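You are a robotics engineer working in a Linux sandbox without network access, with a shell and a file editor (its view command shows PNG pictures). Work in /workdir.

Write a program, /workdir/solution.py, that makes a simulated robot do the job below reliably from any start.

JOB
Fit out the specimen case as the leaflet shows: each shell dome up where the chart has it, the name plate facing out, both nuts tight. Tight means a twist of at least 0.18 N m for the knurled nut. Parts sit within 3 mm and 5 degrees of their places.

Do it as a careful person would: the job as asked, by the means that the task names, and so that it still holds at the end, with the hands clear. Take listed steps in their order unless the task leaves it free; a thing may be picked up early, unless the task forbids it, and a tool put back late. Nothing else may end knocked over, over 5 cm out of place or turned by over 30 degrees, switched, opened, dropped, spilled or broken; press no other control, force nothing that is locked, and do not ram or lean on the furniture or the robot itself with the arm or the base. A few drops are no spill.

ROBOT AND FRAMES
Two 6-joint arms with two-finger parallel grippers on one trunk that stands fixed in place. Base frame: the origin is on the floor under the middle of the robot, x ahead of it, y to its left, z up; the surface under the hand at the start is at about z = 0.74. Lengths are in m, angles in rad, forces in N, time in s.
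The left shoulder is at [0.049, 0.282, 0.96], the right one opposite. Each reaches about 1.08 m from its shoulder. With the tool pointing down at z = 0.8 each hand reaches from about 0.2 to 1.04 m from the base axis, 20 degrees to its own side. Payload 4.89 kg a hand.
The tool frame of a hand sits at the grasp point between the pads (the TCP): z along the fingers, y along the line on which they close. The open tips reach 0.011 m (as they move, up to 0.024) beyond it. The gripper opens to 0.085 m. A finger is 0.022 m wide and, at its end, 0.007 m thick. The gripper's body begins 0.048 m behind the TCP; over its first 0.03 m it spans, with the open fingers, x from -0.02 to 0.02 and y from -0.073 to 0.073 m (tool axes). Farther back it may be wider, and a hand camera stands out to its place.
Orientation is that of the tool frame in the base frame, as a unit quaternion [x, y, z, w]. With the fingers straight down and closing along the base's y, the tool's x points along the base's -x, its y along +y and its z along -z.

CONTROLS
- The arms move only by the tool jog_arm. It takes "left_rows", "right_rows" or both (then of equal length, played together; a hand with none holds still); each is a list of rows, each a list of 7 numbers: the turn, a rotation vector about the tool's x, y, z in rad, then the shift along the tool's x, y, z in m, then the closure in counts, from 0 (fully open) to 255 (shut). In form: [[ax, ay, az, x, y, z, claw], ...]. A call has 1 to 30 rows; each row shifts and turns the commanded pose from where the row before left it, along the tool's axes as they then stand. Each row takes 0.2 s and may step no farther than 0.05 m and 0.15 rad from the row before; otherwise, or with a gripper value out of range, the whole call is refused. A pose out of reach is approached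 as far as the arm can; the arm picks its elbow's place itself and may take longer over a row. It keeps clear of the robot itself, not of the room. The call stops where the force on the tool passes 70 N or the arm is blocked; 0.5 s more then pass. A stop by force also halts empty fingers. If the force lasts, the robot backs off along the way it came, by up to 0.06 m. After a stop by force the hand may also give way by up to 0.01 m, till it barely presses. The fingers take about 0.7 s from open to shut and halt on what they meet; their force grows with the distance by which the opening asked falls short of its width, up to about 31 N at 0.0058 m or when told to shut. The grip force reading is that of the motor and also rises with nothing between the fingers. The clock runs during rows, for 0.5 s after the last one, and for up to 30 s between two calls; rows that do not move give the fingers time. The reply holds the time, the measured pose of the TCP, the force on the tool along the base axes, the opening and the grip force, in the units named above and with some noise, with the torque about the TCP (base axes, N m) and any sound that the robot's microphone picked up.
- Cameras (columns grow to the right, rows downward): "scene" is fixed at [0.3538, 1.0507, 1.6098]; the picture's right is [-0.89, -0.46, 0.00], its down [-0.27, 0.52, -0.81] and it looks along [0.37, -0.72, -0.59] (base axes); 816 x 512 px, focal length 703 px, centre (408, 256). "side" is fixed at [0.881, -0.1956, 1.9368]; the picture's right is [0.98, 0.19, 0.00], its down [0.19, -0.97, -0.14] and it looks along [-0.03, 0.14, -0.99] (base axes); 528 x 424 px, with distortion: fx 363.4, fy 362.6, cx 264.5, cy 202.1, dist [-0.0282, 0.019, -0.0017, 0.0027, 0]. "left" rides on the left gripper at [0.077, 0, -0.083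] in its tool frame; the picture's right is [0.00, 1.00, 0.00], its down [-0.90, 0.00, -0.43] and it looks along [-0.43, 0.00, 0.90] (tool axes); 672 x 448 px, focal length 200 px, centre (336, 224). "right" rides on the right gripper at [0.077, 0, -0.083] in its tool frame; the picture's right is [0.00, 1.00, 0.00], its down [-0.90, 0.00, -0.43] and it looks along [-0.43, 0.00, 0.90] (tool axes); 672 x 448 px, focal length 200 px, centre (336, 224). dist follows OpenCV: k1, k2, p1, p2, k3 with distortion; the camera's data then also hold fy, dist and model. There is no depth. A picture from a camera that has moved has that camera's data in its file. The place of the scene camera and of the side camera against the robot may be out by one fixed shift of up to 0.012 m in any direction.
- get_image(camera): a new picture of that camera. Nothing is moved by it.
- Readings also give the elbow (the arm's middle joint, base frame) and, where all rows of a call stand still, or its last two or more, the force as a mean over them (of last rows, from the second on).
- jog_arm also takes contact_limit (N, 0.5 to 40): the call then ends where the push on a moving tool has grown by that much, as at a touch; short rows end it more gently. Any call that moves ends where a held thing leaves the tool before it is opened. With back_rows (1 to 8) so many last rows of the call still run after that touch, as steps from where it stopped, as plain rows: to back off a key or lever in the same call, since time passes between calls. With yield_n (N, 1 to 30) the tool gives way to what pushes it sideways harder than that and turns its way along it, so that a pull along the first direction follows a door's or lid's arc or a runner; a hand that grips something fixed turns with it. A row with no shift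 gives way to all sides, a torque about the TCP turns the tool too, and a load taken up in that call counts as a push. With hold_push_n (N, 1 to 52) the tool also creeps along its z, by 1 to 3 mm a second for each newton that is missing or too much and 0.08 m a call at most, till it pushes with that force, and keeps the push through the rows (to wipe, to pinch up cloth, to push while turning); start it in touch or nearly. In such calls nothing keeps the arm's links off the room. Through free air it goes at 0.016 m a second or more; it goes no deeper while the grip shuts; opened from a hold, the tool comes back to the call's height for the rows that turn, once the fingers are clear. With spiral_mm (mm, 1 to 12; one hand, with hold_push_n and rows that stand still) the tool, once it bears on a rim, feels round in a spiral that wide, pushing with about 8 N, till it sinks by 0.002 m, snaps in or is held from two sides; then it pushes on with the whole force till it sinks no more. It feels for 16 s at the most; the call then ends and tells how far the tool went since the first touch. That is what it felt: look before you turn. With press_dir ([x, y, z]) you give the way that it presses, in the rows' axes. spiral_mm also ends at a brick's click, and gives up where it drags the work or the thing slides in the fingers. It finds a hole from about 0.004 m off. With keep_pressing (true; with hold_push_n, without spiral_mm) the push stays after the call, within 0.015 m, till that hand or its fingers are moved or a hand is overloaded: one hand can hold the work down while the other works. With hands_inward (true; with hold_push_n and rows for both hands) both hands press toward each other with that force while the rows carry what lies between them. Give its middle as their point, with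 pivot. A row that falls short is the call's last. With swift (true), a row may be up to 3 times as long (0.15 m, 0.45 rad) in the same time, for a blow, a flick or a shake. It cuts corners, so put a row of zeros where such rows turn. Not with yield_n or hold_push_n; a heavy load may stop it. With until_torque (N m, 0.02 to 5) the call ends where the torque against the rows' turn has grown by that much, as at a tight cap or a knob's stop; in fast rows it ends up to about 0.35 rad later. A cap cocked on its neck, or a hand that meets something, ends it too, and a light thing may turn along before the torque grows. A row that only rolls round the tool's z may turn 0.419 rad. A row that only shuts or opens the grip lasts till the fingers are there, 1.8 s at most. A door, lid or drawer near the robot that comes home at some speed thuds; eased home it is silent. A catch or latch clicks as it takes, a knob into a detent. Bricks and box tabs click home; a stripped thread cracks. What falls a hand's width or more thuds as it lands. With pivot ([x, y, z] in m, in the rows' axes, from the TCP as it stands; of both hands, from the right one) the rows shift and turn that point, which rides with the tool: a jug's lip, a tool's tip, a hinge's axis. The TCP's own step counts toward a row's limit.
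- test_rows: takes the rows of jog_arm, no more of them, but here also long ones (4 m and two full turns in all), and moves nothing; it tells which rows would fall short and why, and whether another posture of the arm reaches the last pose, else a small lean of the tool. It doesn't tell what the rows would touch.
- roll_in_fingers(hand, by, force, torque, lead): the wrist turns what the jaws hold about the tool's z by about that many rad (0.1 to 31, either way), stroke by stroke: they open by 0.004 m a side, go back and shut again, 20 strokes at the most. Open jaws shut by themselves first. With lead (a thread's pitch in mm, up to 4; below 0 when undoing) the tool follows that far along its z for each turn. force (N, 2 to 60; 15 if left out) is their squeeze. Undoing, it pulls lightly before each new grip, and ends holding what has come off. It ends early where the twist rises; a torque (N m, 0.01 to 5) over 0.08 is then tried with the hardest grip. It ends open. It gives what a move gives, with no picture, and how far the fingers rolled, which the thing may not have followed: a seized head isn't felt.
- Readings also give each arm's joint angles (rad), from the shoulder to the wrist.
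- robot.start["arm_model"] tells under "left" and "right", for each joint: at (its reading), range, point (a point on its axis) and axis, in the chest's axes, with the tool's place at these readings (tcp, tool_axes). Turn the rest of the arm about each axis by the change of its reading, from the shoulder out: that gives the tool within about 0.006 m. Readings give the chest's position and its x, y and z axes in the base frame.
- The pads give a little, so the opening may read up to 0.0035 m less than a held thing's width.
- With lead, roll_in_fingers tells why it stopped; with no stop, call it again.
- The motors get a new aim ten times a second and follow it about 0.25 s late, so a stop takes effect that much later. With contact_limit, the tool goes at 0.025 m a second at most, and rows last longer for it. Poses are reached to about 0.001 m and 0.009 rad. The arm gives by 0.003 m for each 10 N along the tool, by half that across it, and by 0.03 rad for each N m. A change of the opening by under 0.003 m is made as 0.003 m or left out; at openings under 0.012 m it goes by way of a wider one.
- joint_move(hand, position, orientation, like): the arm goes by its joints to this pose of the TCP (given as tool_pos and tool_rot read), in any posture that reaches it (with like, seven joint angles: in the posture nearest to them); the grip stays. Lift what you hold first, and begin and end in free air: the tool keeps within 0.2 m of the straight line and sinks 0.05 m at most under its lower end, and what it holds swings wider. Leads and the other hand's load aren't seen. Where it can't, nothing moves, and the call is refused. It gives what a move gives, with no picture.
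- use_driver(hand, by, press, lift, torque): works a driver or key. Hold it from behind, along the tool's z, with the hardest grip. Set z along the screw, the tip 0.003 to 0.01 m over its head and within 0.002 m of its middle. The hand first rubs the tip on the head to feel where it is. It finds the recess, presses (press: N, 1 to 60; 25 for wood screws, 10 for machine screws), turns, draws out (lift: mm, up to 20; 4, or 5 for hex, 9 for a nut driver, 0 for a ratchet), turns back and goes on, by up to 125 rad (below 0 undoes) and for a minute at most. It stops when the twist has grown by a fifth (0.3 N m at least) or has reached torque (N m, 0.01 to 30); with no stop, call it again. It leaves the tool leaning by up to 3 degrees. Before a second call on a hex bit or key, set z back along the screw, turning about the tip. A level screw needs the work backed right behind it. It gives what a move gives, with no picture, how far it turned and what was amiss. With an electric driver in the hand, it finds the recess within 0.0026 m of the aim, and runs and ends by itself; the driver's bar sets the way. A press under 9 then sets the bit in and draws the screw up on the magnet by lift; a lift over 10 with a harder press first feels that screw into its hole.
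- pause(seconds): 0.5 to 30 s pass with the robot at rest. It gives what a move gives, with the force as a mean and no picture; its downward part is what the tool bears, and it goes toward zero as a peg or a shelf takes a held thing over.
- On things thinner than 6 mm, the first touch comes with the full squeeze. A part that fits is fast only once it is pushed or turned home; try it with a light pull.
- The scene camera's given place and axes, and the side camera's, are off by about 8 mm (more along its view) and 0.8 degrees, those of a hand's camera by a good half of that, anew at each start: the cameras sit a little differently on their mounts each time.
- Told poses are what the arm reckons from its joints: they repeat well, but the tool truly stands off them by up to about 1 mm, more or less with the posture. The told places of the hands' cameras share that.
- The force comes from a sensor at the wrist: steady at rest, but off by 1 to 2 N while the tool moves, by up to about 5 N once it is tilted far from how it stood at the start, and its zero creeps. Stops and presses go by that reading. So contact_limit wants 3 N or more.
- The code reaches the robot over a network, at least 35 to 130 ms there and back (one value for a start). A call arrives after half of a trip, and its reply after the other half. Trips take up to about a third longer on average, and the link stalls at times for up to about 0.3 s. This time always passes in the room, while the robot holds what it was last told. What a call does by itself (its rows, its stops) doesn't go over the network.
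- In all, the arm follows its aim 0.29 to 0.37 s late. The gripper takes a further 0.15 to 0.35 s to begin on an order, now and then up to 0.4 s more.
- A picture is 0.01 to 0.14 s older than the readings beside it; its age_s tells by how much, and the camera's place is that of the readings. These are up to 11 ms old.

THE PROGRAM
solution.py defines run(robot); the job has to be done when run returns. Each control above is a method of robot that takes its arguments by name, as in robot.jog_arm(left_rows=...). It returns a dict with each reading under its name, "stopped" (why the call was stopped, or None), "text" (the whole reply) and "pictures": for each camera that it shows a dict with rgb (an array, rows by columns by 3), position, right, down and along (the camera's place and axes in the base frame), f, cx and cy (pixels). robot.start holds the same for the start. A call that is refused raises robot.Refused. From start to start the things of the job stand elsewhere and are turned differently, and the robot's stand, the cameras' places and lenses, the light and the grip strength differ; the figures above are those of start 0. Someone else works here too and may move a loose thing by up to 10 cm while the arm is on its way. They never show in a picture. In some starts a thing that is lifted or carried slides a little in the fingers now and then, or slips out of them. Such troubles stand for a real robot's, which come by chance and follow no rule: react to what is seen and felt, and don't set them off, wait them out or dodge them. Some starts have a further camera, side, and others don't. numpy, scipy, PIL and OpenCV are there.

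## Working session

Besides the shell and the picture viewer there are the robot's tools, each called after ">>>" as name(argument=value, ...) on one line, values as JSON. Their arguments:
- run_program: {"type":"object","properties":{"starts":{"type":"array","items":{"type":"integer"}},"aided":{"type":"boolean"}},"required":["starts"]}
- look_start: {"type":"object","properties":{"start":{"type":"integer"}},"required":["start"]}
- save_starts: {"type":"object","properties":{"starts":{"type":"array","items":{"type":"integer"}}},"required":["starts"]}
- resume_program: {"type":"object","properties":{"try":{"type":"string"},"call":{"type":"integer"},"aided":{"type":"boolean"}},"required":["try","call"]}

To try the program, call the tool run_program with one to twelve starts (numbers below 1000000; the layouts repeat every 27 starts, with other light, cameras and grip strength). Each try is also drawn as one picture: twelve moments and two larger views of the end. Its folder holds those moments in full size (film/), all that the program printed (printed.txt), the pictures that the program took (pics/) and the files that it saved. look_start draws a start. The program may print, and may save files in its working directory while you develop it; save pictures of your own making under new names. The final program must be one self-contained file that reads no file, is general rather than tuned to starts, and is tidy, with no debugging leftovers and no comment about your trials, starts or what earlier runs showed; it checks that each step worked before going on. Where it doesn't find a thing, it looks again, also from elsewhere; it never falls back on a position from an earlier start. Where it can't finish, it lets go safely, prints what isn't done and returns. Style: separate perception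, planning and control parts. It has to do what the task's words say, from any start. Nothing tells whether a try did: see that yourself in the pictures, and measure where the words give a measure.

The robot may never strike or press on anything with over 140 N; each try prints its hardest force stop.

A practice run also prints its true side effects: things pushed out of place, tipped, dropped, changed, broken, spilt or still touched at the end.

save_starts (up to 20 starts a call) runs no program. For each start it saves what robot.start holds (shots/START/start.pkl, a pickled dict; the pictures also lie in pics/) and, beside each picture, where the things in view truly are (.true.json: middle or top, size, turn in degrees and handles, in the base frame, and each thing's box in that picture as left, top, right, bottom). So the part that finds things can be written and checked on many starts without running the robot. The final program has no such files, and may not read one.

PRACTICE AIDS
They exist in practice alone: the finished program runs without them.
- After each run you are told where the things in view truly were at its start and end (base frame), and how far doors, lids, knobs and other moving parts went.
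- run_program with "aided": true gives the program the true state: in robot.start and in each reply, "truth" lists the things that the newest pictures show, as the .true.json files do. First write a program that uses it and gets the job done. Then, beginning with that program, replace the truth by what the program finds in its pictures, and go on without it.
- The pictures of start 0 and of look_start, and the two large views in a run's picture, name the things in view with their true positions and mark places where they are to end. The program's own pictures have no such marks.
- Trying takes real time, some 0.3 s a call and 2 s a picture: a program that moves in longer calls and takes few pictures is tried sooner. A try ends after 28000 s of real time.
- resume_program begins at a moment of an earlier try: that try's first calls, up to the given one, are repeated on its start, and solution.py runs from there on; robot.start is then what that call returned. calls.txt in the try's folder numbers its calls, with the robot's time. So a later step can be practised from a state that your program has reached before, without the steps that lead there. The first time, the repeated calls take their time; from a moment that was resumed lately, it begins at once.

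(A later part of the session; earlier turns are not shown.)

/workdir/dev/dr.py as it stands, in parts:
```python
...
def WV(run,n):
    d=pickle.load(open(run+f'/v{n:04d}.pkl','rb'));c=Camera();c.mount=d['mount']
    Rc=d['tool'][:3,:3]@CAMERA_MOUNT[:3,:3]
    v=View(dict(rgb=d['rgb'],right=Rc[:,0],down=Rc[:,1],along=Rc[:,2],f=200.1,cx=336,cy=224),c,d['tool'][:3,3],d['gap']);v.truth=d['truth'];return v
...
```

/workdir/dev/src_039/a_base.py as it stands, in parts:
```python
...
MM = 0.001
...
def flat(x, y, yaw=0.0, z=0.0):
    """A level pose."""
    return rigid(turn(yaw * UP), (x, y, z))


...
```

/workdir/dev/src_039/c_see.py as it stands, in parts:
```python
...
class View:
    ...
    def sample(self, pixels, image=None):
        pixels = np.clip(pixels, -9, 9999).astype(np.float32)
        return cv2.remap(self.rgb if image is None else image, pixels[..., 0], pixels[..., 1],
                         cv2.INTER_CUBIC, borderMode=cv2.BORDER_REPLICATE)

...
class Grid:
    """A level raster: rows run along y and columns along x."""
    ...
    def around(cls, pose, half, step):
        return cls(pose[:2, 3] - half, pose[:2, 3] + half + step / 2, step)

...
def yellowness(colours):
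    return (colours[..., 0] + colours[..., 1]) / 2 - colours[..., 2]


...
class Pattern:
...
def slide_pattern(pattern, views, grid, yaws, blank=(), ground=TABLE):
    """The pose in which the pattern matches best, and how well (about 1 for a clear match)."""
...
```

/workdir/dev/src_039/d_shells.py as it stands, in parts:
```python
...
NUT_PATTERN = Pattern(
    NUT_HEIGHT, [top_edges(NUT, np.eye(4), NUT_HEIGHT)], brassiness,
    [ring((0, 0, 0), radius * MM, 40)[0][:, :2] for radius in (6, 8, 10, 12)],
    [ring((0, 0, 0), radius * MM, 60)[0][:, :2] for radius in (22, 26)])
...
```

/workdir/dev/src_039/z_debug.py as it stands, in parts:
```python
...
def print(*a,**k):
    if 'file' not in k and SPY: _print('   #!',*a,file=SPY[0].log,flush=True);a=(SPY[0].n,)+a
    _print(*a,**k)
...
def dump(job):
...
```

View /workdir/v/a.png

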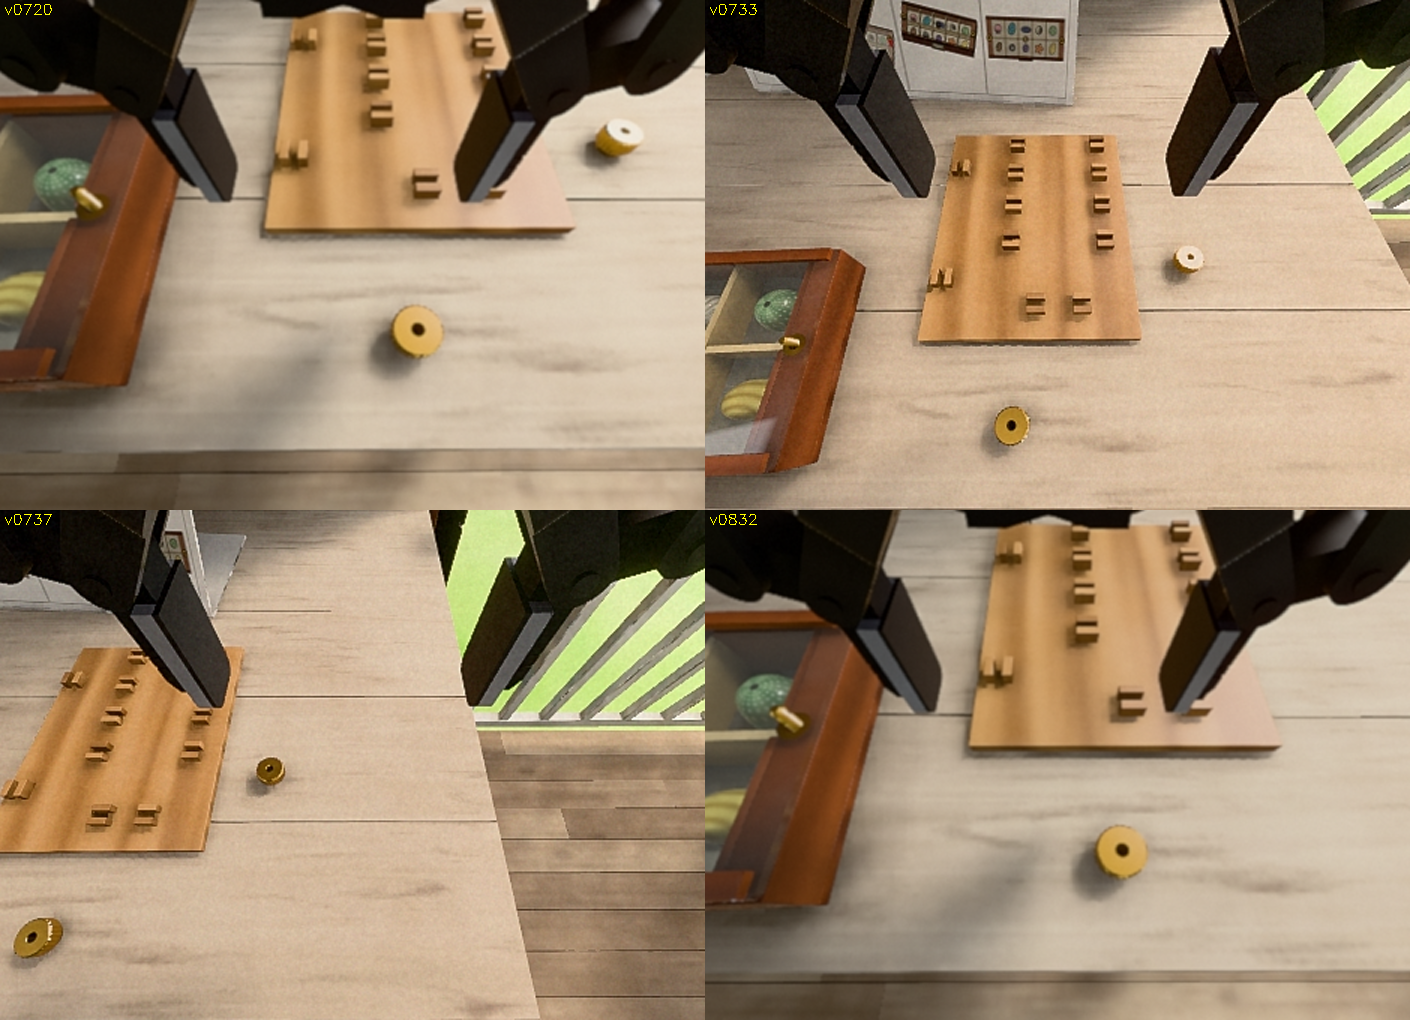

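```bash
cd /workdir/dev; cat src/d_shells.py
```

```text
# ---- Shells and nuts.


def appearance(colours):
    return np.stack([colours.mean(axis=-1), redness(colours), yellowness(colours)], axis=-1)


def disc(inner, outer, step):
    half = int(outer / step)
    radius = np.hypot(*np.mgrid[-half:half + 1, -half:half + 1]) * step
    kernel = ((radius >= inner) & (radius <= outer)).astype(np.float32)
    return kernel / kernel.sum()


def mean_over(image, kernel):
    return cv2.filter2D(image.astype(np.float32), -1, kernel, borderType=cv2.BORDER_CONSTANT)


def colour_match(looks, shell):
    """Near 1 where the colour is the shell's, allowing for shade and for paler or deeper tints; 0 for the table's."""
    colour = np.array(shell.colour)
    spread = np.array([0.16, 0.04, 0.04]) + 0.2 * abs(colour) + 0.08 * np.hypot(*colour[1:])
    match, plain = (np.exp(-0.25 * (((seen - colour) / spread) ** 2).sum(axis=-1)) for seen in (looks, 0))
    return np.maximum(match - plain, 0) / (1 - plain)


def bare_table(looks):
    return (abs(looks[..., 0] + 0.1) < 0.35) & (abs(looks[..., 1]) < 0.06) & (abs(looks[..., 2] - 0.02) < 0.09)


def find_shells(views, shells, blank):
    """Rough places of those of the shells that lie on the table: spots of their colour with bare table round them."""
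    grid = Grid((0.56, -0.7), (1.12, 0.7), 2 * MM)
    core, halo = disc(0, 10 * MM, grid.step), disc(28 * MM, 35 * MM, grid.step)
    points = grid.points(TABLE + 8 * MM)
    scores, count = np.zeros((len(shells), *points.shape[:2])), 0.4
    for view in views:
        colours, valid = top_down(view, grid, TABLE + 8 * MM)
        valid &= ~hidden_behind(points.reshape(-1, 3), view.pose[:3, 3], blank, -3 * MM).reshape(valid.shape)
        bare = (bare_table(appearance(cv2.blur(colours, (3, 3)))) & valid)[..., None]
        around = mean_over(colours * bare, halo) / (mean_over(bare, halo)[..., None] + 0.05)
        looks = appearance(np.log(mean_over(np.exp(colours), core).clip(1e-3)) - around)
        alone = mean_over(bare, halo) / np.maximum(mean_over(valid, halo), 0.4)
        nearness = np.minimum(1, 0.3 / np.linalg.norm(points - view.pose[:3, 3], axis=2))
        weight = (mean_over(valid, core) > 0.95) * nearness
        scores += [weight * alone * ndimage.maximum_filter(colour_match(looks, shell), 3) for shell in shells]
        count = count + weight
    scores = ndimage.gaussian_filter(scores / count, (0, 2, 2))
    best = scores.max(axis=0)
    cells = np.argwhere((best == ndimage.maximum_filter(best, 21)) & (best > 0.08))
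    table = ndimage.maximum_filter(scores, (1, 7, 7))[:, cells[:, 0], cells[:, 1]]
    return {shells[k]: flat(*grid.place(*cells[j]), 0, TABLE)
            for k, j in zip(*linear_sum_assignment(-table)) if table[k, j] > 0.08}


COLOUR_OVER_SHADE = appearance(np.eye(3)) * (0.35, 0.7, 0.7)


def shell_pattern(shell, scale=0.96, tint_weight=0.5, emphasis=np.eye(3)):
    colour = np.array(shell.colour) * (0.5, 1, 1)

    def tint(colours):
        looks = appearance(cv2.GaussianBlur(colours, (0, 0), 1.0)) * (0.5, 1, 1)
        along = looks @ colour / (colour @ colour)
        across = np.linalg.norm(looks - along[..., None] * colour, axis=-1) / np.linalg.norm(colour)
        return 0.5 * (along - 0.7 * across)

    outline = shell.outline(scale, 150)
    tangents = np.roll(outline, -1, axis=0) - np.roll(outline, 1, axis=0)
    return Pattern(0.3 * shell.height * MM, [np.c_[outline, tangents]], tint,
                   [shell.outline(share, 120) for share in (0.6, 0.7, 0.8, 0.9)],
                   [shell.outline(share, 120) for share in (1.04, 1.12, 1.2)], tint_weight, emphasis)


def fit_rim(view, shell, pose):
    """Moves a shell's outline to where, along each normal, the colour inside gives way to the colour outside."""
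    outline, across, swell = shell.outline(1, 90), np.linspace(-3, 3, 25) * MM, -0.5 * MM
    tangents = np.roll(outline, -1, axis=0) - np.roll(outline, 1, axis=0)
    tangents /= np.linalg.norm(tangents, axis=1, keepdims=True)
    normals, scales = tangents[:, ::-1] * (1, -1), np.array([2 * MM, 2 * MM, 0.1, 2 * MM])
    slopes = np.c_[normals, -(outline * tangents).sum(axis=1), np.ones(len(outline))] * scales
    for _ in range(3):
        points = outline[:, None] + normals[:, None] * (across + swell)[:, None]
        points = apply(pose, np.insert(points, 2, 0.3 * shell.height * MM, axis=2))
        colours = np.log(np.maximum(view.sample(view.project(points)), 0) + 8) @ COLOUR_OVER_SHADE
        inside, outside = (ndimage.median_filter(np.median(part, axis=1), (19, 1), mode="wrap")[:, None]
                           for part in (colours[:, :7], colours[:, -7:]))
        contrast = ((inside - outside) ** 2).sum(axis=2) + 1e-6
        share = np.clip(((colours - outside) * (inside - outside)).sum(axis=2) / contrast, 0, 1)
        rim, weights = (share[:, 4:-4].mean(axis=1) - 0.5) * 4.25 * MM, np.minimum(contrast / np.median(contrast), 1)
        *step, growth = solve_robustly(lambda u: (slopes @ u - rim) / MM, weights[:, 0], 4, 0.35) * scales
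        pose, swell = pose @ flat(*step), swell + growth
    return pose


def locate_piece(view, piece, rough, radius, blank):
    """The pose of a piece that lies within that radius of the rough one, and the score of the match.

    The colour tells which piece it is; the rim alone tells exactly where, since shade misleads the colour.
    """
    def slide(pattern, grid, yaws):
        return slide_pattern(pattern, [view], grid, yaws, blank * (grid is wide), rough[2, 3])

    def nut_near(place):
        nut, match = slide(NUT_PATTERN, Grid.around(place, 36 * MM, 0.5 * MM), [0])
        return nut, match - ANY_ROUND_THING

    wide = Grid.around(rough, radius + 32 * MM, 1.2 * MM)
    if piece in NUTS:
        return nut_near(slide(NUT_PATTERN, wide, [0])[0])
    yaws = np.arange(0, 360 / piece.arms if piece.arms else 180 if piece.oblong else 1, 6) * DEG
    pose, score = slide(shell_pattern(piece), wide, yaws)
    nut, match = nut_near(pose)
    if match > 0.5 and distance(nut, pose) < 0.015:
        return pose, 0.0
    near = Grid.around(pose, piece.length * MM / 2 + 6 * MM, 0.4 * MM)
    if len(yaws) > 1:
        yaws = yaw_of(slide(shell_pattern(piece, 0.96, 0, COLOUR_OVER_SHADE), near, yaws)[0]) + np.arange(-4, 4.1) * DEG
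    rims = [slide(shell_pattern(piece, scale, 0, COLOUR_OVER_SHADE), near, yaws) for scale in (0.92, 0.95, 0.98, 1.01)]
    return fit_rim(view, piece, max(rims, key=itemgetter(1))[0]), score


def brassiness(colours):
    """Positive where the colour is a deeper yellow than that of the rack."""
    return yellowness(colours) - 0.45


ANY_ROUND_THING = 0.45
NUT_PATTERN = Pattern(
    NUT_HEIGHT, [top_edges(NUT, np.eye(4), NUT_HEIGHT)], brassiness,
    [ring((0, 0, 0), radius * MM, 40)[0][:, :2] for radius in (6, 8, 10, 12)],
    [ring((0, 0, 0), radius * MM, 60)[0][:, :2] for radius in (22, 26)])


def find_nuts(views, blank):
    """Rough places of what looks like a nut on the table, the likeliest first."""
    grid, blank, places = Grid((0.58, -0.85), (1.08, 0.45), 1.5 * MM), list(blank), []
    for _ in range(4):
        pose, score = slide_pattern(NUT_PATTERN, views, grid, [0], blank)
        if score < 0.5:
            break
        places.append(pose)
        blank.append(Body(NUTS[0].bulk, pose))
    return places


def stands_out(looks):
    """Where the colour is not that of the table, lit or shaded; its shade is yellowish."""
    light, red, yellow = np.moveaxis(looks, -1, 0)
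    shade = np.minimum(light, 0)
    return (np.hypot(red + 0.07 * shade, (yellow + 0.25 * shade) / 1.5) > 0.08) | (light < -0.65) | (light > 0.18)


def touching_planes(view, shell, place):
    """Planes through the camera that touch a shell, but not on its shaded near side: outward normals and distances."""
    z, grid, eye = TABLE + shell.height * MM / 2, Grid.around(place, 0.045, 0.5 * MM), view.pose[:3, 3]
    colours, valid = top_down(view, grid, z)
    foreign = stands_out(appearance(cv2.GaussianBlur(colours, (0, 0), 1.5))) & valid
    foreign = ndimage.binary_fill_holes(ndimage.binary_closing(foreign, iterations=2))
    labels, _ = ndimage.label(ndimage.binary_opening(foreign, disc(0, 3 * MM, grid.step)))
    near = np.linalg.norm(grid.points(z)[..., :2] - place[:2, 3], axis=2) < 0.015
    blob = grid.points(z)[labels == np.bincount(labels[near & (labels > 0)], minlength=2)[1:].argmax() + 1, :2]
    if not len(blob):
        return np.zeros((0, 4))
    outward = ring((0, 0, 0), 1, 24)[0][:, :2]
    planes = np.c_[outward, ((blob - eye[:2]) @ outward.T).max(axis=0) / (eye[2] - z)]
    planes /= np.linalg.norm(planes, axis=1, keepdims=True)
    return np.c_[planes, planes @ eye - 0.5 * MM][planes[:, 2] > -0.1]


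def agreement(views, shell, place, roundness):
    """How well the views agree on the markings of a shell, if what it turns up is round (1) or flat (0)."""
    u, v = np.mgrid[-1:1:61j, -1:1:61j]
    radius, agreements = np.hypot(u, v), []
    height = shell.height * np.sqrt(np.maximum(1 - roundness * radius ** 2, 0))
    for lift in (-2, -1, 0, 1):
        surface, markings = apply(place, np.dstack([u * shell.length / 2, v * shell.width / 2, height + lift]) * MM), []
        for view in views:
            light = np.log(np.maximum(view.sample(view.project(surface)), 0) + 8).mean(axis=2)
            detail = cv2.GaussianBlur(light, (0, 0), 1) - cv2.GaussianBlur(light, (0, 0), 3.5)
            detail /= np.sqrt(cv2.GaussianBlur(detail ** 2, (0, 0), 5) + 1e-4)
            markings.append(detail[(radius > 0.35) & (radius < 0.88)])
        agreements.append(np.corrcoef(markings)[0, 1:].mean())
    return max(0, *agreements)


def shell_attitude(views, shell, place):
    """The pose in which a shell may rest on the table that best fits its silhouettes and markings in the views."""
    domed = agreement(views, shell, place, 1) ** 2 - agreement(views, shell, place, 0) ** 2
    planes = np.vstack([touching_planes(view, shell, place) for view in views])
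    normals, spins = planes[:, :3], np.arange(0, 180 if shell.oblong else 72 if shell.arms else 1, 12)
    angles = np.array(list(product(np.arange(0, 360, 12), (0, 105, 118, 130, 145, 160, 172), spins)))
    slopes, dome, best = np.c_[normals[:, :2], np.ones(len(planes))], shell.dome(), (np.inf, place)
    for rotation in Rotation.from_euler("ZYZ", angles, degrees=True).as_matrix():
        points = dome @ rotation.T
        z = TABLE - points[:, 2].min()
        gaps, trust = planes[:, 3] - (points @ normals.T).max(axis=0) - normals[:, 2] * z, np.ones(len(planes))
        for _ in range(4):
            solution = np.linalg.lstsq(slopes * trust[:, None], gaps * trust, rcond=None)[0]
            errors = np.hypot((gaps - slopes @ solution) / MM, 1)
            trust = 1 / errors
        cost = np.log(errors).mean() - 3 * domed * (rotation[2, 2] > 0.5)
        if cost < best[0]:
            best = cost, rigid(rotation, (*solution[:2], z))
    return best[1]


def holder_shows(views, case_pose):
    """Whether the foot of the brass holder lies before the wall at -y of that pose."""
    holder = np.array([(x, -84, 3) for x in range(-24, 25, 2)]) * MM
    beside = np.array([(s * x, -84, 3) for x in range(50, 76, 2) for s in (1, -1)]) * MM
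    votes = []
    for view in views:
        eye = apply(inverse(case_pose), view.pose[:3, 3])
        pixels = [view.project(apply(case_pose, points)) for points in (holder, beside)]
        if eye[1] < -0.085 and min(view.sees(p).mean() for p in pixels) > 0.9:
            tints = [np.median(yellowness(np.log(np.maximum(view.sample(p[None]), 0) + 8))) for p in pixels]
            votes.append(tints[0] - tints[1])
    return bool(votes) and np.median(votes) > 0.25
```

```bash
cd /workdir/dev; sed -n 215,413p src/c_see.py
```

```text
@dataclass(eq=False)
class Body:
    """A shape at a pose; `freedom` holds how far a fit may move it, in its own frame."""
    shape: Shape
    pose: np.ndarray
    freedom: np.ndarray = field(default_factory=lambda: np.zeros(6))
    support: float = 0.0
    seen: int = 0


def hidden_behind(points, eye, bodies, inset=0.4 * MM):
    hidden = np.zeros(len(points), bool)
    for body in bodies:
        local = apply(inverse(body.pose), points)
        ray = apply(inverse(body.pose), eye) - local + 1e-12
        for low, high in body.shape.boxes:
            first, second = (low + inset - local) / ray, (high - inset - local) / ray
            enter, leave = np.minimum(first, second).max(axis=1), np.maximum(first, second).min(axis=1)
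            hidden |= (enter < leave) & (leave > 0) & (enter < 1)
    return hidden


def measure_edges(view, body, bodies, reach):
    """For each visible edge point: its index, the edge found across it, the normal and a weight."""
    points = apply(body.pose, body.shape.points)
    pixels = view.project(points)
    along = view.project(points + body.shape.tangents @ body.pose[:3, :3].T * 1e-4) - pixels
    along /= np.linalg.norm(along, axis=1, keepdims=True) + 1e-12
    index = np.flatnonzero(view.sees(pixels) & ~hidden_behind(points, view.pose[:3, 3], bodies))
    if not len(index):
        return index, np.zeros((0, 2)), np.zeros((0, 2)), np.zeros(0)
    pixels, along = pixels[index], along[index]
    normal = np.c_[-along[:, 1], along[:, 0]]
    offsets = np.arange(-reach - 1, reach + 1.01, 0.25)
    profile = sum(view.sample(pixels[:, None] + offsets[:, None] * normal[:, None] + k * along[:, None])
                  for k in (-1, 0, 1)) / 3
    change = profile[:, 6:] - profile[:, :-6]
    strength, offsets = np.linalg.norm(change, axis=2), offsets[4:-4]
    before, middle, after = strength[:, :-2], strength[:, 1:-1], strength[:, 2:]
    merit = np.sqrt(middle) * (middle >= before) * (middle > after) * np.exp(-0.5 * (offsets / reach) ** 2)
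    pick = (np.arange(len(index)), merit.argmax(axis=1))
    before, middle, after = before[pick], middle[pick], after[pick]
    offset = offsets[pick[1]] + 0.125 * (before - after) / np.minimum(before - 2 * middle + after, -1e-6)
    weight = np.clip(middle / 50, 0, 1) * (middle > 8) * (merit[pick] > 0)
    brighter = np.where(change[:, 1:-1][pick].sum(axis=1) > 0, 1, -1)
    return index, pixels + np.clip(offset, -reach, reach)[:, None] * normal, normal * brighter[:, None], weight


def solve_robustly(misfit, weights, size, scale):
    """Gauss-Newton with a Cauchy loss; the unknowns are scaled so that each has a prior of 0 +- 1."""
    unknowns = np.zeros(size)
    for _ in range(2):
        errors = misfit(unknowns)
        slopes = np.column_stack([(misfit(unknowns + 1e-3 * unit) - errors) / 1e-3 for unit in np.eye(size)])
        step = np.zeros(size)
        for _ in range(8):
            trust = weights / (1 + ((errors + slopes @ step) / scale) ** 2) / 0.5 ** 2
            step = -np.linalg.solve(slopes.T * trust @ slopes + np.eye(size), slopes.T * trust @ errors + unknowns)
        unknowns = unknowns + step
    return unknowns


def fit(bodies, views, reaches=(4, 2.5, 1.5, 1.5), remount=False):
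    """Moves the free bodies (and, with remount, the views' camera) until their edges match the pictures."""
    free = [body for body in bodies if body.freedom.any()]
    scales = np.concatenate([body.freedom for body in free] + [MOUNT_ERROR * remount, [0.2]])
    used = np.flatnonzero(scales)

    def unpack(unknowns):
        steps = np.zeros(len(scales))
        steps[used] = unknowns * scales[used]
        poses = [body.pose @ nudge(steps[6 * k:6 * k + 6]) for k, body in enumerate(free)]
        return poses, nudge(steps[-7:-1]), steps[-1]

    for reach in reaches:
        found = [(k, view, *measure_edges(view, body, bodies, reach)) for k, body in enumerate(free) for view in views]

        def misfits(unknowns):
            poses, correction, bloom = unpack(unknowns)
            return [((view.project(apply(poses[k], free[k].shape.points[index]), view.pose @ correction) - edge)
                     * normal).sum(axis=1) + bloom for k, view, index, edge, normal, _ in found]

        weights = np.concatenate([entry[-1] for entry in found])
        unknowns = solve_robustly(lambda u: np.concatenate(misfits(u)), weights, len(used), reach / 4)
        errors = misfits(unknowns)
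        poses, correction, _ = unpack(unknowns)
        for k, body in enumerate(free):
            matched = np.concatenate([(abs(error) < 0.7) & (entry[-1] > 0)
                                      for error, entry in zip(errors, found) if entry[0] == k])
            body.pose, body.seen, body.support = poses[k], len(matched), matched.sum() / max(len(matched), 1)
        if remount:
            views[0].camera.mount = views[0].camera.mount @ correction


def stepped(poses, steps, centre=np.zeros(3)):
    """Poses after steps (three shifts, three turns), each made about that centre in the pose's own frame."""
    moves = np.tile(np.eye(4), (len(steps), 1, 1))
    moves[:, :3, :3] = Rotation.from_rotvec(steps[:, 3:]).as_matrix()
    moves[:, :3, 3] = centre + steps[:, :3] - moves[:, :3, :3] @ centre
    return poses @ moves


def edge_merits(shape, poses, view, edges, blur, power):
    """For each pose, how well the shape follows edges that are given as their directions to that power."""
    edges = cv2.GaussianBlur(np.dstack([edges.real, edges.imag]).astype(np.float32), (0, 0), blur)
    points, tangents, merits = shape.points.T.astype(np.float32), shape.tangents.T.astype(np.float32), []
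    for local in np.array_split((inverse(view.pose) @ poses).astype(np.float32), len(poses) // 5000 + 1):
        x, y, z = np.moveaxis(local[:, :3, :3] @ points + local[:, :3, 3:], 1, 0)
        dx, dy, dz = np.moveaxis(local[:, :3, :3] @ tangents, 1, 0)
        found = view.sample(np.dstack([x, y]) / np.maximum(z, 1e-3)[..., None] * view.focal + view.centre, edges)
        along = dx * z - x * dz + 1j * (dy * z - y * dz)
        merits.append(((found[..., 0] - 1j * found[..., 1]) * (along / (abs(along) + 1e-9)) ** power).real.mean(axis=1))
    return np.concatenate(merits)


def hunt(body, view, steps, centre):
    """Fits a body that may have slid: the likeliest of the steps, about that centre in its own frame, are tried."""
    poses, trials = stepped(body.pose, steps, centre), [Body(body.shape, body.pose, body.freedom)]
    merit = edge_merits(body.shape, poses, view, edge_field(np.log(view.rgb + 8), view.clear), 1.2, 2)
    pixels = view.project(body.shape.points @ poses[:, :3, :3].transpose(0, 2, 1) + poses[:, None, :3, 3])
    for _ in range(8):
        best = merit.argmax()
        trials.append(Body(body.shape, poses[best], body.freedom))
        merit[np.median(abs(pixels - pixels[best]).sum(axis=2), axis=1) < 2] = -np.inf
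    for trial in trials:
        fit([trial], [view], (4, 2.5, 1.5, 1.5))
    best = max(trials, key=lambda trial: trial.support)
    body.pose, body.support, body.seen = best.pose, best.support, best.seen


def steps_within(spans, counts):
    """All steps on a raster: three shifts and three turns, each to either side by its span."""
    axes = [np.linspace(-span, span, count) if count > 1 else [0] for span, count in zip(spans, counts)]
    return np.stack(np.meshgrid(*axes), axis=-1).reshape(-1, 6)


def end_shift(view, strip, start, limit):
    """How far along its length a strip lies from its pose, by where its top face, lit or shaded, should start."""
    top, step = strip.shape.boxes[0, 1, 2], 0.1 * MM
    along = np.arange(-limit - 30 * step, limit + 60 * step, step)
    points = np.stack([np.c_[start + along, np.full((len(along), 2), (y, top))] for y in (-MM, 0, MM)])
    colours = view.sample(view.project(apply(strip.pose, points))).mean(axis=0)
    for k in range(len(along) - 60, 30, -1):
        face, near = colours[k + 25:k + 55].mean(axis=0), colours[k - 10:k + 25]
        shade = np.clip(near @ face / (face @ face), 0.8, 1.1)
        foreign = np.linalg.norm(near - shade[:, None] * face, axis=1)
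        if foreign[10] > 0.08 * np.linalg.norm(face):
            return along[k - 10 + np.flatnonzero(foreign > foreign.max() / 2)[-1]]
    return None


def strip_in_fingers(view, strip, landmark):
    """The pose of a held strip. The pads keep it square, so only a clear match may correct that, and only a little."""
    seen = Body(strip.shape, strip.pose, np.array([0, 0.5 * MM, 0, 0, 0, 0.3 * DEG]))
    fit([seen], [view], (1.5, 1.5))
    off = inverse(strip.pose) @ seen.pose
    note("strip", ps(off), seen.support)
    if seen.support < 0.75 or abs(off[1, 3]) > 0.6 * MM or abs(yaw_of(off)) > 0.5 * DEG:
        seen.pose = strip.pose
    return seen.pose @ flat(end_shift(view, seen, landmark, 12 * MM) or 0, 0)


def case_in_one_view(view, rough):
    """The case as a camera that is not calibrated shows it, or None."""
    near, yaws = Grid.around(rough, 0.25, 2 * MM), yaw_of(rough) + np.arange(-3, 3.1, 1) * DEG
    best = None
    for lift in (0, -5, 5, -10, 10):
        pose, _ = slide_pattern(CASE_PATTERN, [view], near, yaws, ground=TABLE + lift * MM)
        case = Body(CASE, pose, np.array([0.01, 0.01, 0.005, 0.015, 0.015, 0.03]))
        fit([case], [view], (5, 4, 3, 2, 1.5))
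        if distance(case.pose, rough) < 0.05 and case.support > (best.support if best else 0.78):
            best = case
        if best and best.support > 0.85:
            break
    return best


def calibrate(views, rough):
    """Corrects the views' camera against the case, whose rough pose is given. Returns the fitted case."""
    camera, case, targets = views[0].camera, Body(CASE, rough, ON_TABLE), {}

    def misfit(unknowns):
        pose, mount = rough @ nudge(unknowns[:6] * ON_TABLE), CAMERA_MOUNT @ nudge(unknowns[6:] * MOUNT_ERROR)
        return np.concatenate([(view.project(apply(pose, points), view.tool @ mount) - pixels).ravel()
                               for view, (points, pixels) in targets.items()])

    for view in views + views:
        alone = view not in targets and case_in_one_view(view, case.pose)
        if alone:
            pixels = view.project(apply(alone.pose, CASE.points))
            targets[view] = CASE.points[view.sees(pixels)], pixels[view.sees(pixels)]
            unknowns = solve_robustly(misfit, 0.01, 12, 3.0)
            case.pose = rough @ nudge(unknowns[:6] * ON_TABLE)
            camera.mount = CAMERA_MOUNT @ nudge(unknowns[6:] * MOUNT_ERROR)
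    if targets:
        fit([case], views, (3, 2, 1.5, 1.5), remount=True)
    return case
```

```bash
cd /workdir/runs; for r in 038* 039*; do echo -n "$r: "; grep "sight .* nut" $r/log.txt | awk '{print $5":"$11}' | tr '\n' ' '; echo; done
```

```text
038_start235: 0.02:0.85 0.02:0.66 
038_start236: 0.02:0.87 0.02:0.77 
038_start237: 0.02:0.77 0.02:0.85 0.02:-0.26 0.11:0.75 0.02:0.86 
038_start238: 
038_start239: 0.02:0.65 0.02:0.78 
038_start240: 0.02:0.80 0.02:0.86 
038_start242: 0.02:0.81 0.02:0.86 
038_start243: 0.02:0.81 0.02:0.84 
038_start244: 0.02:0.77 0.02:0.68 
038_start245: 0.02:0.75 0.02:0.81 
038_start246: 0.02:0.80 0.02:0.81 
038_start268: 0.02:0.78 0.02:0.81 
039_start247: 
039_start248: 0.02:0.75 0.02:0.67 0.02:0.71 0.02:0.75 
039_start249: 0.02:0.73 0.02:0.75 
039_start250: 0.02:0.78 0.02:0.75 
039_start251: 0.02:0.87 0.02:0.85 
039_start252: 0.02:0.78 0.02:0.78 
039_start253: 0.02:0.35 0.11:0.35 0.02:0.79 0.02:0.79 0.02:-0.28 0.11:0.18 0.02:0.41 0.11:0.41 0.02:0.38 0.11:0.38 
039_start254: 0.02:0.84 0.02:0.83 
039_start255: 0.02:0.82 0.02:0.81 0.02:0.64 0.02:0.62 
039_start256: 0.02:0.84 0.02:0.73 0.02:0.80 0.02:-0.34 0.11:0.67 0.02:0.80 
039_start257: 0.02:0.77 0.02:0.77 
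039_start258: 0.02:0.79 0.02:0.79 
```

```bash
cd /workdir/dev; sed -n 1,214p src/c_see.py
```

```text
# ======================================================================================
# Perception
# ======================================================================================

CAMERA_AXES = np.array([[0, 1, 0], [-0.9026, 0, -0.4304], [-0.4304, 0, 0.9026]]).T
CAMERA_MOUNT = rigid(Rotation.from_matrix(CAMERA_AXES).as_matrix(), (0.0769, 0, -0.0832))

FINGER_HALF_WIDTH = 11 * MM

# Standard deviations that tell a fit what may change: three shifts, then three turns.
ON_TABLE = np.array([0.02, 0.02, 0, 0, 0, 0.1])
MOUNT_ERROR = np.array([0.005, 0.005, 0.005, 0.012, 0.012, 0.012])


def tip_reach(gap):
    """How far the fingertips stand beyond the TCP at an opening."""
    return np.interp(gap / MM, (0, 18, 28, 45, 65, 85), (23.7, 24.1, 23.3, 21.7, 17.4, 10.5)) * MM


class Camera:
    """A hand camera: its pose in the tool frame, which calibration corrects."""

    def __init__(self):
        self.mount = CAMERA_MOUNT.copy()


class View:
    """One picture of a hand camera, with the pose of the tool that took it."""

    def __init__(self, picture, camera, tcp, gap):
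        axes = Rotation.from_matrix(np.array([picture[k] for k in ("right", "down", "along")]).T)
        self.tool = rigid(axes.as_matrix() @ CAMERA_MOUNT[:3, :3].T, tcp)
        self.camera = camera
        self.rgb = np.asarray(picture["rgb"], np.float32)
        self.focal, self.centre = picture["f"], np.array([picture["cx"], picture["cy"]])
        self.clear = self._clear_of_gripper(gap)

    @property
    def pose(self):
        return self.tool @ self.camera.mount

    def project(self, points, pose=None):
        local = apply(inverse(self.pose if pose is None else pose), points)
        return local[..., :2] / np.maximum(local[..., 2:], 1e-3) * self.focal + self.centre

    def sees(self, pixels):
        size = np.array(self.clear.shape[::-1]) - 1
        column, row = np.moveaxis(np.clip(np.round(pixels), 0, size).astype(int), -1, 0)
        return self.clear[row, column]

    def sample(self, pixels, image=None):
        pixels = np.clip(pixels, -9, 9999).astype(np.float32)
        return cv2.remap(self.rgb if image is None else image, pixels[..., 0], pixels[..., 1],
                         cv2.INTER_CUBIC, borderMode=cv2.BORDER_REPLICATE)

    def _clear_of_gripper(self, gap):
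        """The pixels that show the room, rather than the fingers, their links or the gripper's body."""
        inner, tip = gap / MM / 2, tip_reach(gap) / MM
        profile = ((-1, 0), (9, 0), (15, 18), (15, 40), (-1, 40))
        finger = [(x, inner + y, tip - z) for x in (-11, 11) for y, z in profile]
        links = [(14, y, z) for y, z in ((inner, tip - 45), (inner + 28, tip - 45), (73, -63), (73, -90), (0, -90))]
        body = [(14, y, z) for y in (0, 40) for z in (-52, -90)]
        hidden = np.zeros(self.rgb.shape[:2], np.uint8)
        for corners, side in product((finger, links, body), (1, -1)):
            pixels = self.project(np.array(corners) * (MM, side * MM, MM), self.camera.mount)
            cv2.fillConvexPoly(hidden, cv2.convexHull(pixels.astype(np.int32)), 1)
        clear = cv2.dilate(hidden, np.ones((9, 9))) == 0
        clear[:4], clear[-4:], clear[:, :4], clear[:, -4:] = False, False, False, False
        return clear

    def table_colour(self):
        """The commonest colour on the table, as logarithms."""
        grid = Grid((0.62, -0.62), (1.02, 0.62), 8 * MM)
        pixels = self.project(grid.points(TABLE))
        colours = np.log(np.maximum(self.sample(pixels)[self.sees(pixels)], 0) + 8)
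        colour = np.median(colours, axis=0)
        for _ in range(3):
            tint = colours - colour
            off = np.ptp(tint, axis=1) + 0.3 * abs(tint.mean(axis=1))
            colour = np.median(colours[off <= np.quantile(off, 0.4)], axis=0)
        return colour


class Grid:
    """A level raster: rows run along y and columns along x."""

    def __init__(self, low, high, step):
        self.low, self.step = np.array(low, float), step
        self.xs, self.ys = (np.arange(a, b, step) for a, b in zip(low, high))

    @classmethod
    def around(cls, pose, half, step):
        return cls(pose[:2, 3] - half, pose[:2, 3] + half + step / 2, step)

    def points(self, z):
        x, y = np.meshgrid(self.xs, self.ys)
        return np.dstack([x, y, np.full_like(x, z)])

    def place(self, row, column):
        return self.low + self.step * np.array([column, row])


def top_down(view, grid, z):
    """The picture laid on a level plane: colours as logarithms against the table's, and where it is valid."""
    pixels = view.project(grid.points(z))
    colours = np.log(np.maximum(view.sample(pixels), 0) + 8) - view.table_colour()
    return colours.astype(np.float32), view.sees(pixels)


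def redness(colours):
    return colours[..., 0] - colours[..., 1]


def yellowness(colours):
    return (colours[..., 0] + colours[..., 1]) / 2 - colours[..., 2]


def edge_field(colours, valid):
    """Edges as complex numbers: twice their direction as the angle, and a strength that saturates."""
    smooth = cv2.GaussianBlur(colours, (0, 0), 0.7)
    slope = cv2.Sobel(smooth, -1, 1, 0) + 1j * cv2.Sobel(smooth, -1, 0, 1)
    doubled = -(slope ** 2).sum(axis=2)
    return doubled / (abs(doubled) + 0.25) * ndimage.binary_erosion(valid, iterations=2)


# ---- Finding things roughly: a pattern of edges and colour is slid over the top-down picture.


@dataclass
class Pattern:
    height: float
    edges: list
    tint: object
    tinted: list
    plain: list
    tint_weight: float = 0.5
    emphasis: np.ndarray = field(default_factory=lambda: np.eye(3))


def box_points(x0, x1, y0, y1):
    x, y = np.meshgrid(np.arange(x0, x1 + 0.1, 2.0), np.arange(y0, y1 + 0.1, 2.0))
    return np.c_[x.ravel(), y.ravel()] * MM


def top_edges(shape, pose, height):
    points = apply(pose, shape.points)
    on_top = (abs(points[:, 2] - height) < 4 * MM) & (abs(shape.tangents[:, 2]) < 0.5)
    return np.c_[points[on_top, :2], (shape.tangents @ pose[:3, :3].T)[on_top, :2]]


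CASE_PATTERN = Pattern(
    CASE_TOP, [top_edges(CASE, np.eye(4), CASE_TOP)], redness,
    [box_points(-182, 182, y, y + 8) for y in (-78, 70)] + [box_points(x, x + 20, -70, 70) for x in (-182, 162)],
    [box_points(-120, 120, -30, 30)])
LID_PATTERN = Pattern(
    8 * MM, [top_edges(LID, np.eye(4), 8 * MM)], redness,
    [box_points(-180, 180, y, y + 6) for y in (-75.5, 69.5)],
    [box_points(-180, 180, y, y + 4) for y in (-88, -61, 57, 84)]
    + [box_points(x, x + 20, y, y + 6) for x in (-206, 186) for y in (-75.5, 69.5)])
RACK_PATTERN = Pattern(
    34 * MM, [top_edges(LONG_DIVIDER, RACK_LONG, 34 * MM)]
    + [top_edges(SHORT_DIVIDER, pose, 34 * MM) for pose in RACK_SHORTS], yellowness,
    [box_points(-160, 160, -2, 2), box_points(-70, 110, -150, -20)],
    [box_points(-170, -130, -170, -50), box_points(-100, 130, -240, -205)])


def stamp(points, weights, yaw, step):
    """Weighted points, turned by the yaw, as a kernel."""
    cells = points @ turn(yaw * UP)[:2, :2].T / step
    half = int(abs(cells).max()) + 3
    kernel = np.zeros((2 * half + 1, 2 * half + 1), np.float32)
    column, row = (np.round(cells).astype(int) + half).T
    np.add.at(kernel, (row, column), weights)
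    return cv2.GaussianBlur(kernel, (0, 0), 0.8)


def slide_pattern(pattern, views, grid, yaws, blank=(), ground=TABLE):
    """The pose in which the pattern matches best, and how well (about 1 for a clear match)."""
    edges, tint, count = 0, 0, 1e-6
    for view in views:
        colours, valid = top_down(view, grid, ground + pattern.height)
        points = grid.points(ground + pattern.height).reshape(-1, 3)
        valid &= ~hidden_behind(points, view.pose[:3, 3], blank, -3 * MM).reshape(valid.shape)
        edges = edges + edge_field(colours @ pattern.emphasis.astype(np.float32), valid)
        tint = tint + np.clip(pattern.tint(colours) / 0.3, 0, 1) * valid
        count = count + valid
    layers = [(layer / count).astype(np.float32) for layer in (edges.real, edges.imag, tint)]
    outline, tinted, plain = (np.vstack(part) for part in (pattern.edges, pattern.tinted, pattern.plain))
    patches = np.vstack([tinted, plain])
    signs = np.r_[np.full(len(tinted), 1 / len(tinted)), np.full(len(plain), -1 / len(plain))]
    best = (-np.inf, None)
    for yaw in yaws:
        doubled = 2 * (np.arctan2(outline[:, 3], outline[:, 2]) + yaw)
        kernels = [stamp(outline[:, :2], part(doubled) / len(outline), yaw, grid.step) for part in (np.cos, np.sin)]
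        kernels.append(stamp(patches, pattern.tint_weight * signs, yaw, grid.step))
        score = sum(cv2.filter2D(layer, -1, kernel, borderType=cv2.BORDER_CONSTANT)
                    for layer, kernel in zip(layers, kernels))
        cell = np.unravel_index(score.argmax(), score.shape)
        if score[cell] > best[0]:
            best = (float(score[cell]), flat(*grid.place(*cell), yaw, ground))
    return best[1], best[0]


def find_pattern(pattern, views, yaw, blank=()):
    """Searches the whole table for a thing that is turned by about that yaw."""
    table = Grid((0.5, -0.8), (1.15, 0.6), 4 * MM)
    pose, _ = slide_pattern(pattern, views, table, yaw + np.arange(-36, 37, 2) * DEG, blank)
    near = Grid.around(pose, 0.27, 1.5 * MM)
    return slide_pattern(pattern, views, near, yaw_of(pose) + np.arange(-2, 2.1, 0.5) * DEG, blank)


# ---- Finding things exactly: their edges are fitted to the edges in the pictures.
```

```bash
cd /workdir/dev; cat > nt.py <<'E'
from dr import *
from multiprocessing import Pool
items=[]
for run in sorted(glob.glob('/workdir/runs/03[6789]_start*')):
    n=None
    for l in open(run+'/log.txt'):
        m=re.match(r'(\d+) get_image',l)
        if m: n=int(m[1])
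        m=re.match(r'\s+# sight (\w+ \w+) (0.02|0.11) \((\S+) (\S+) (\S+) yaw \S+\) (\S+)',l)
        if m and os.path.exists(run+f'/v{n:04d}.pkl'):
            items.append((run,n,m[1],float(m[3]),float(m[4]),float(m[5]),float(m[6])))
nuts=[i for i in items if 'nut' in i[2]]
import random; random.seed(0)
shells=random.sample([i for i in items if 'nut' not in i[2] and i[6]>.5],300)
def f(it):
    run,n,name,x,y,z,s=it
    v=WV(run,n);out=[]
    for tint,w in ((brassiness,0),(brassiness,.5),(yellowness,.5),(lambda c:yellowness(c)/2.5,.5)):
        P=Pattern(NUT_PATTERN.height,NUT_PATTERN.edges,tint,NUT_PATTERN.tinted,NUT_PATTERN.plain,w)
        p,sc=slide_pattern(P,[v],Grid.around(flat(x*MM,y*MM),36*MM,.5*MM),[0],(),z*MM)
        out.append(sc)
    return (run.split('/')[-1],n,name,z,s,*np.round(out,2),round(np.hypot(p[0,3]*1e3-x,p[1,3]*1e3-y),1))
if __name__=='__main__':
    with Pool(8) as P:
        R=P.map(f,nuts);S=P.map(f,shells)
    print(len(R))
    for r in sorted(R,key=lambda r:r[-2])[:45]: print(*r)
    print()
    for r in sorted(S,key=lambda r:-r[-2])[:12]: print(*r)
    print(np.percentile([r[5] for r in S],[50,90,99,100]))
E
nproc; OMP_NUM_THREADS=1 python3 nt.py
```

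```text
2Traceback (most recent call last):
  File "/workdir/dev/nt.py", line 1, in <module>
    from dr import *
  File "/workdir/dev/dr.py", line 1, in <module>
    from off import *
  File "/workdir/dev/off.py", line 3, in <module>
    for _f in sorted(glob.glob('/workdir/dev/src/[a-y]_*.py')): exec(compile(open(_f).read(),_f,'exec'))
                                                                ~~~~^^^^^^^^^^^^^^^^^^^^^^^^^^^^^^^^^^^^
  File "/workdir/dev/src/a_base.py", line 13, in <module>
    from scipy import ndimage
  File "<frozen importlib._bootstrap>", line 1420, in _handle_fromlist
    return _importlib.import_module(f'scipy.{name}')
           ~~~~~~~~~~~~~~~~~~~~~~~~^^^^^^^^^^^^^^^^^
    return _bootstrap._gcd_import(name[level:], package, level)
           ~~~~~~~~~~~~~~~~~~~~~~^^^^^^^^^^^^^^^^^^^^^^^^^^^^^^
    from ._support_alternative_backends import *
    from scipy._lib._array_api import (
        is_cupy, is_jax, scipy_namespace_for, SCIPY_ARRAY_API
    )
    from scipy._lib.array_api_compat import (
    ...<11 lines>...
    )
    from numpy import *  # noqa: F403  # pyright: ignore[reportWildcardImportFromLibrary]
    ^^^^^^^^^^^^^^^^^^^
  File "<frozen importlib._bootstrap>", line 1418, in _handle_fromlist
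  File "<frozen importlib._bootstrap>", line 1420, in _handle_fromlist
    import numpy.testing as testing
    from ._private import extbuild
    import pathlib
    from ._local import *
    import ntpath
  File "<frozen importlib._bootstrap>", line 1360, in _find_and_load
  File "<frozen importlib._bootstrap>", line 1331, in _find_and_load_unlocked
  File "<frozen importlib._bootstrap>", line 935, in _load_unlocked
  File "<frozen importlib._bootstrap>", line 1176, in exec_module
  File "<frozen ntpath>", line 172, in <module>
  File "/workdir/dev/nt.py", line 4, in <module>
    for run in sorted(glob.glob('/workdir/runs/03[6789]_start*')):
                      ^^^^
NameError: name 'glob' is not defined. Did you forget to import 'glob'?
```

```bash
cd /workdir/dev; mv nt.py nutsc.py; rm -rf __pycache__/nt.*; sed -i 's/Pool(8)/Pool(2)/' nutsc.py; OMP_NUM_THREADS=1 python3 nutsc.py
```

```text
126
039_start256 503 second nut 740.0 -0.34 0.11 0.11 0.18 0.14 0.0
038_start237 485 second nut 740.0 -0.26 0.2 0.19 0.49 0.29 34.0
039_start253 781 second nut 740.0 -0.28 0.17 0.17 0.5 0.35 32.9
039_start253 781 second nut 740.0 0.18 0.37 0.63 0.4 0.48 0.0
036_start220 1236 second nut 748.0 0.47 0.33 0.51 0.47 0.5 0.5
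036_start220 1236 second nut 748.0 0.47 0.33 0.51 0.47 0.5 0.5
036_start220 1212 first nut 748.0 0.49 0.36 0.52 0.49 0.52 0.0
036_start220 1212 first nut 748.0 0.49 0.36 0.52 0.49 0.52 0.0
037_start227 410 second nut 740.0 0.12 0.26 0.54 0.57 0.56 0.0
037_start227 510 second nut 740.0 0.1 0.3 0.59 0.55 0.57 0.0
037_start227 510 second nut 740.0 0.1 0.3 0.59 0.55 0.57 0.0
037_start227 369 first nut 750.1 0.1 0.3 0.6 0.55 0.58 0.7
037_start227 369 first nut 750.1 0.1 0.3 0.6 0.55 0.58 0.7
037_start227 560 second nut 740.0 0.11 0.3 0.62 0.56 0.6 0.0
037_start227 560 second nut 740.0 0.11 0.3 0.62 0.56 0.6 0.0
037_start227 410 second nut 740.0 0.13 0.34 0.63 0.58 0.61 0.0
037_start227 460 second nut 740.0 0.13 0.32 0.64 0.58 0.62 0.0
037_start227 460 second nut 740.0 0.13 0.32 0.64 0.58 0.62 0.0
037_start232 347 first nut 782.0 0.23 0.39 0.61 0.68 0.65 0.0
037_start232 347 first nut 782.0 0.23 0.39 0.61 0.68 0.65 0.0
039_start255 503 second nut 748.0 0.62 0.64 1.07 0.64 0.84 0.0
039_start255 501 second nut 748.0 0.64 0.66 1.09 0.66 0.86 0.0
037_start224 362 second nut 758.1 0.22 0.68 1.11 0.68 0.88 0.0
037_start224 362 second nut 758.1 0.22 0.68 1.11 0.68 0.88 0.0
037_start232 392 second nut 748.0 0.26 0.71 1.15 0.71 0.9 0.0
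037_start232 392 second nut 748.0 0.26 0.71 1.15 0.71 0.9 0.0
039_start253 720 first nut 740.0 0.35 0.7 0.8 1.17 0.99 0.0
039_start253 720 first nut 740.0 0.35 0.7 0.8 1.17 0.99 0.0
039_start253 882 second nut 740.0 0.38 0.71 0.83 1.17 1.01 0.0
039_start253 882 second nut 740.0 0.38 0.71 0.83 1.17 1.01 0.0
039_start253 832 second nut 740.0 0.41 0.73 0.86 1.2 1.03 0.0
039_start253 832 second nut 740.0 0.41 0.73 0.86 1.2 1.03 0.0
037_start224 339 first nut 782.0 0.62 0.76 1.13 1.07 1.11 0.0
038_start239 440 first nut 740.0 0.65 0.63 1.1 1.11 1.11 0.0
038_start244 489 second nut 740.0 0.68 0.68 1.13 1.06 1.11 0.0
037_start224 341 first nut 782.0 0.63 0.73 1.13 1.08 1.12 0.0
039_start256 467 first nut 740.0 0.73 0.7 1.18 1.03 1.12 0.0
036_start218 485 first nut 740.0 1.13 0.66 1.12 1.13 1.13 0.0
039_start248 459 first nut 740.0 0.67 0.69 1.12 1.12 1.13 0.0
036_start215 514 first nut 748.0 1.15 0.7 1.14 1.15 1.15 0.5
039_start256 503 second nut 740.0 0.67 0.7 1.12 1.18 1.15 0.0
038_start235 482 second nut 740.0 0.66 0.76 1.11 1.21 1.16 0.0
039_start248 461 first nut 740.0 0.71 0.72 1.16 1.15 1.16 0.0
036_start216 435 first nut 750.1 1.2 0.75 1.16 1.2 1.18 0.0
037_start224 329 first nut 740.0 0.77 0.74 1.17 1.22 1.19 0.0

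036_start220 686 wedge clam 748.0 0.76 0.91 1.28 1.25 1.28 6.5
036_start220 530 wedge clam 748.0 0.8 0.92 1.27 1.24 1.27 8.2
036_start220 701 wedge clam 748.0 0.78 0.91 1.26 1.24 1.26 8.6
036_start220 560 wedge clam 748.0 0.78 0.91 1.27 1.23 1.26 8.2
036_start220 806 wedge clam 740.0 0.88 0.82 1.19 1.31 1.26 7.8
036_start220 512 wedge clam 748.0 0.8 0.91 1.22 1.25 1.25 8.1
036_start220 631 wedge clam 748.0 0.8 0.9 1.22 1.25 1.25 5.8
036_start220 498 wedge clam 748.0 0.74 0.89 1.25 1.2 1.24 7.4
036_start220 441 wedge clam 740.0 0.95 0.66 1.08 1.1 1.09 8.0
036_start220 1165 wedge clam 748.0 0.88 0.45 0.92 0.7 0.83 2.5
036_start220 1083 wedge clam 748.0 0.86 0.44 0.9 0.73 0.83 5.6
036_start220 1049 wedge clam 748.0 0.89 0.45 0.88 0.72 0.82 4.0
[0.36  0.621 0.91  0.92 ]
```

```bash
cd /workdir/dev; python3 - <<'E'
s=open('nutsc.py').read()
s=s[:s.index("    print(len(R))")]+'''    pickle.dump((R,S),open('nutsc.pkl','wb'))
    for r in sorted(R,key=lambda r:r[5])[20:36]: print(*r)
    print()
    for r in sorted([r for r in S if '220' not in r[0]],key=lambda r:-r[5])[:12]: print(*r)
'''
s=s.replace("300)","900)")
open('nutsc.py','w').write(s)
E
OMP_NUM_THREADS=1 python3 nutsc.py; grep -n "NUT\b\|NUT =" src/b_things.py
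```

```text
038_start239 440 first nut 740.0 0.65 0.63 1.1 1.11 1.11 0.0
039_start255 503 second nut 748.0 0.62 0.64 1.07 0.64 0.84 0.0
036_start218 485 first nut 740.0 1.13 0.66 1.12 1.13 1.13 0.0
039_start255 501 second nut 748.0 0.64 0.66 1.09 0.66 0.86 0.0
037_start224 362 second nut 758.1 0.22 0.68 1.11 0.68 0.88 0.0
037_start224 362 second nut 758.1 0.22 0.68 1.11 0.68 0.88 0.0
038_start244 489 second nut 740.0 0.68 0.68 1.13 1.06 1.11 0.0
039_start248 459 first nut 740.0 0.67 0.69 1.12 1.12 1.13 0.0
036_start215 514 first nut 748.0 1.15 0.7 1.14 1.15 1.15 0.5
039_start253 720 first nut 740.0 0.35 0.7 0.8 1.17 0.99 0.0
039_start253 720 first nut 740.0 0.35 0.7 0.8 1.17 0.99 0.0
039_start256 467 first nut 740.0 0.73 0.7 1.18 1.03 1.12 0.0
039_start256 503 second nut 740.0 0.67 0.7 1.12 1.18 1.15 0.0
037_start232 392 second nut 748.0 0.26 0.71 1.15 0.71 0.9 0.0
037_start232 392 second nut 748.0 0.26 0.71 1.15 0.71 0.9 0.0
039_start253 882 second nut 740.0 0.38 0.71 0.83 1.17 1.01 0.0

039_start248 314 violet snail 748.0 1.25 0.74 0.71 0.56 0.52 29.4
036_start212 389 turban snail 748.0 0.93 0.7 0.74 0.76 0.75 0.7
038_start242 235 turban snail 748.0 0.89 0.7 0.72 0.77 0.75 2.1
036_start222 261 turban snail 740.0 1.24 0.69 0.7 0.83 0.76 1.6
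039_start250 225 turban snail 748.0 0.92 0.69 0.75 0.78 0.78 0.7
038_start246 365 turban snail 748.0 0.83 0.69 0.75 0.75 0.76 0.7
039_start257 409 violet snail 748.0 1.3 0.69 0.69 0.56 0.64 1.6
038_start236 396 violet snail 748.0 1.32 0.69 0.57 0.55 0.53 26.2
039_start252 278 turban snail 740.0 1.08 0.69 0.76 0.83 0.8 0.7
039_start258 539 violet snail 748.0 1.29 0.68 0.67 0.46 0.57 1.0
038_start244 433 violet snail 748.0 1.28 0.68 0.68 0.53 0.54 0.5
038_start245 276 turban snail 748.0 0.93 0.68 0.73 0.79 0.77 2.1
82:CASE, LID, NUT = case_shape(), lid_shape(), nut_shape()
```

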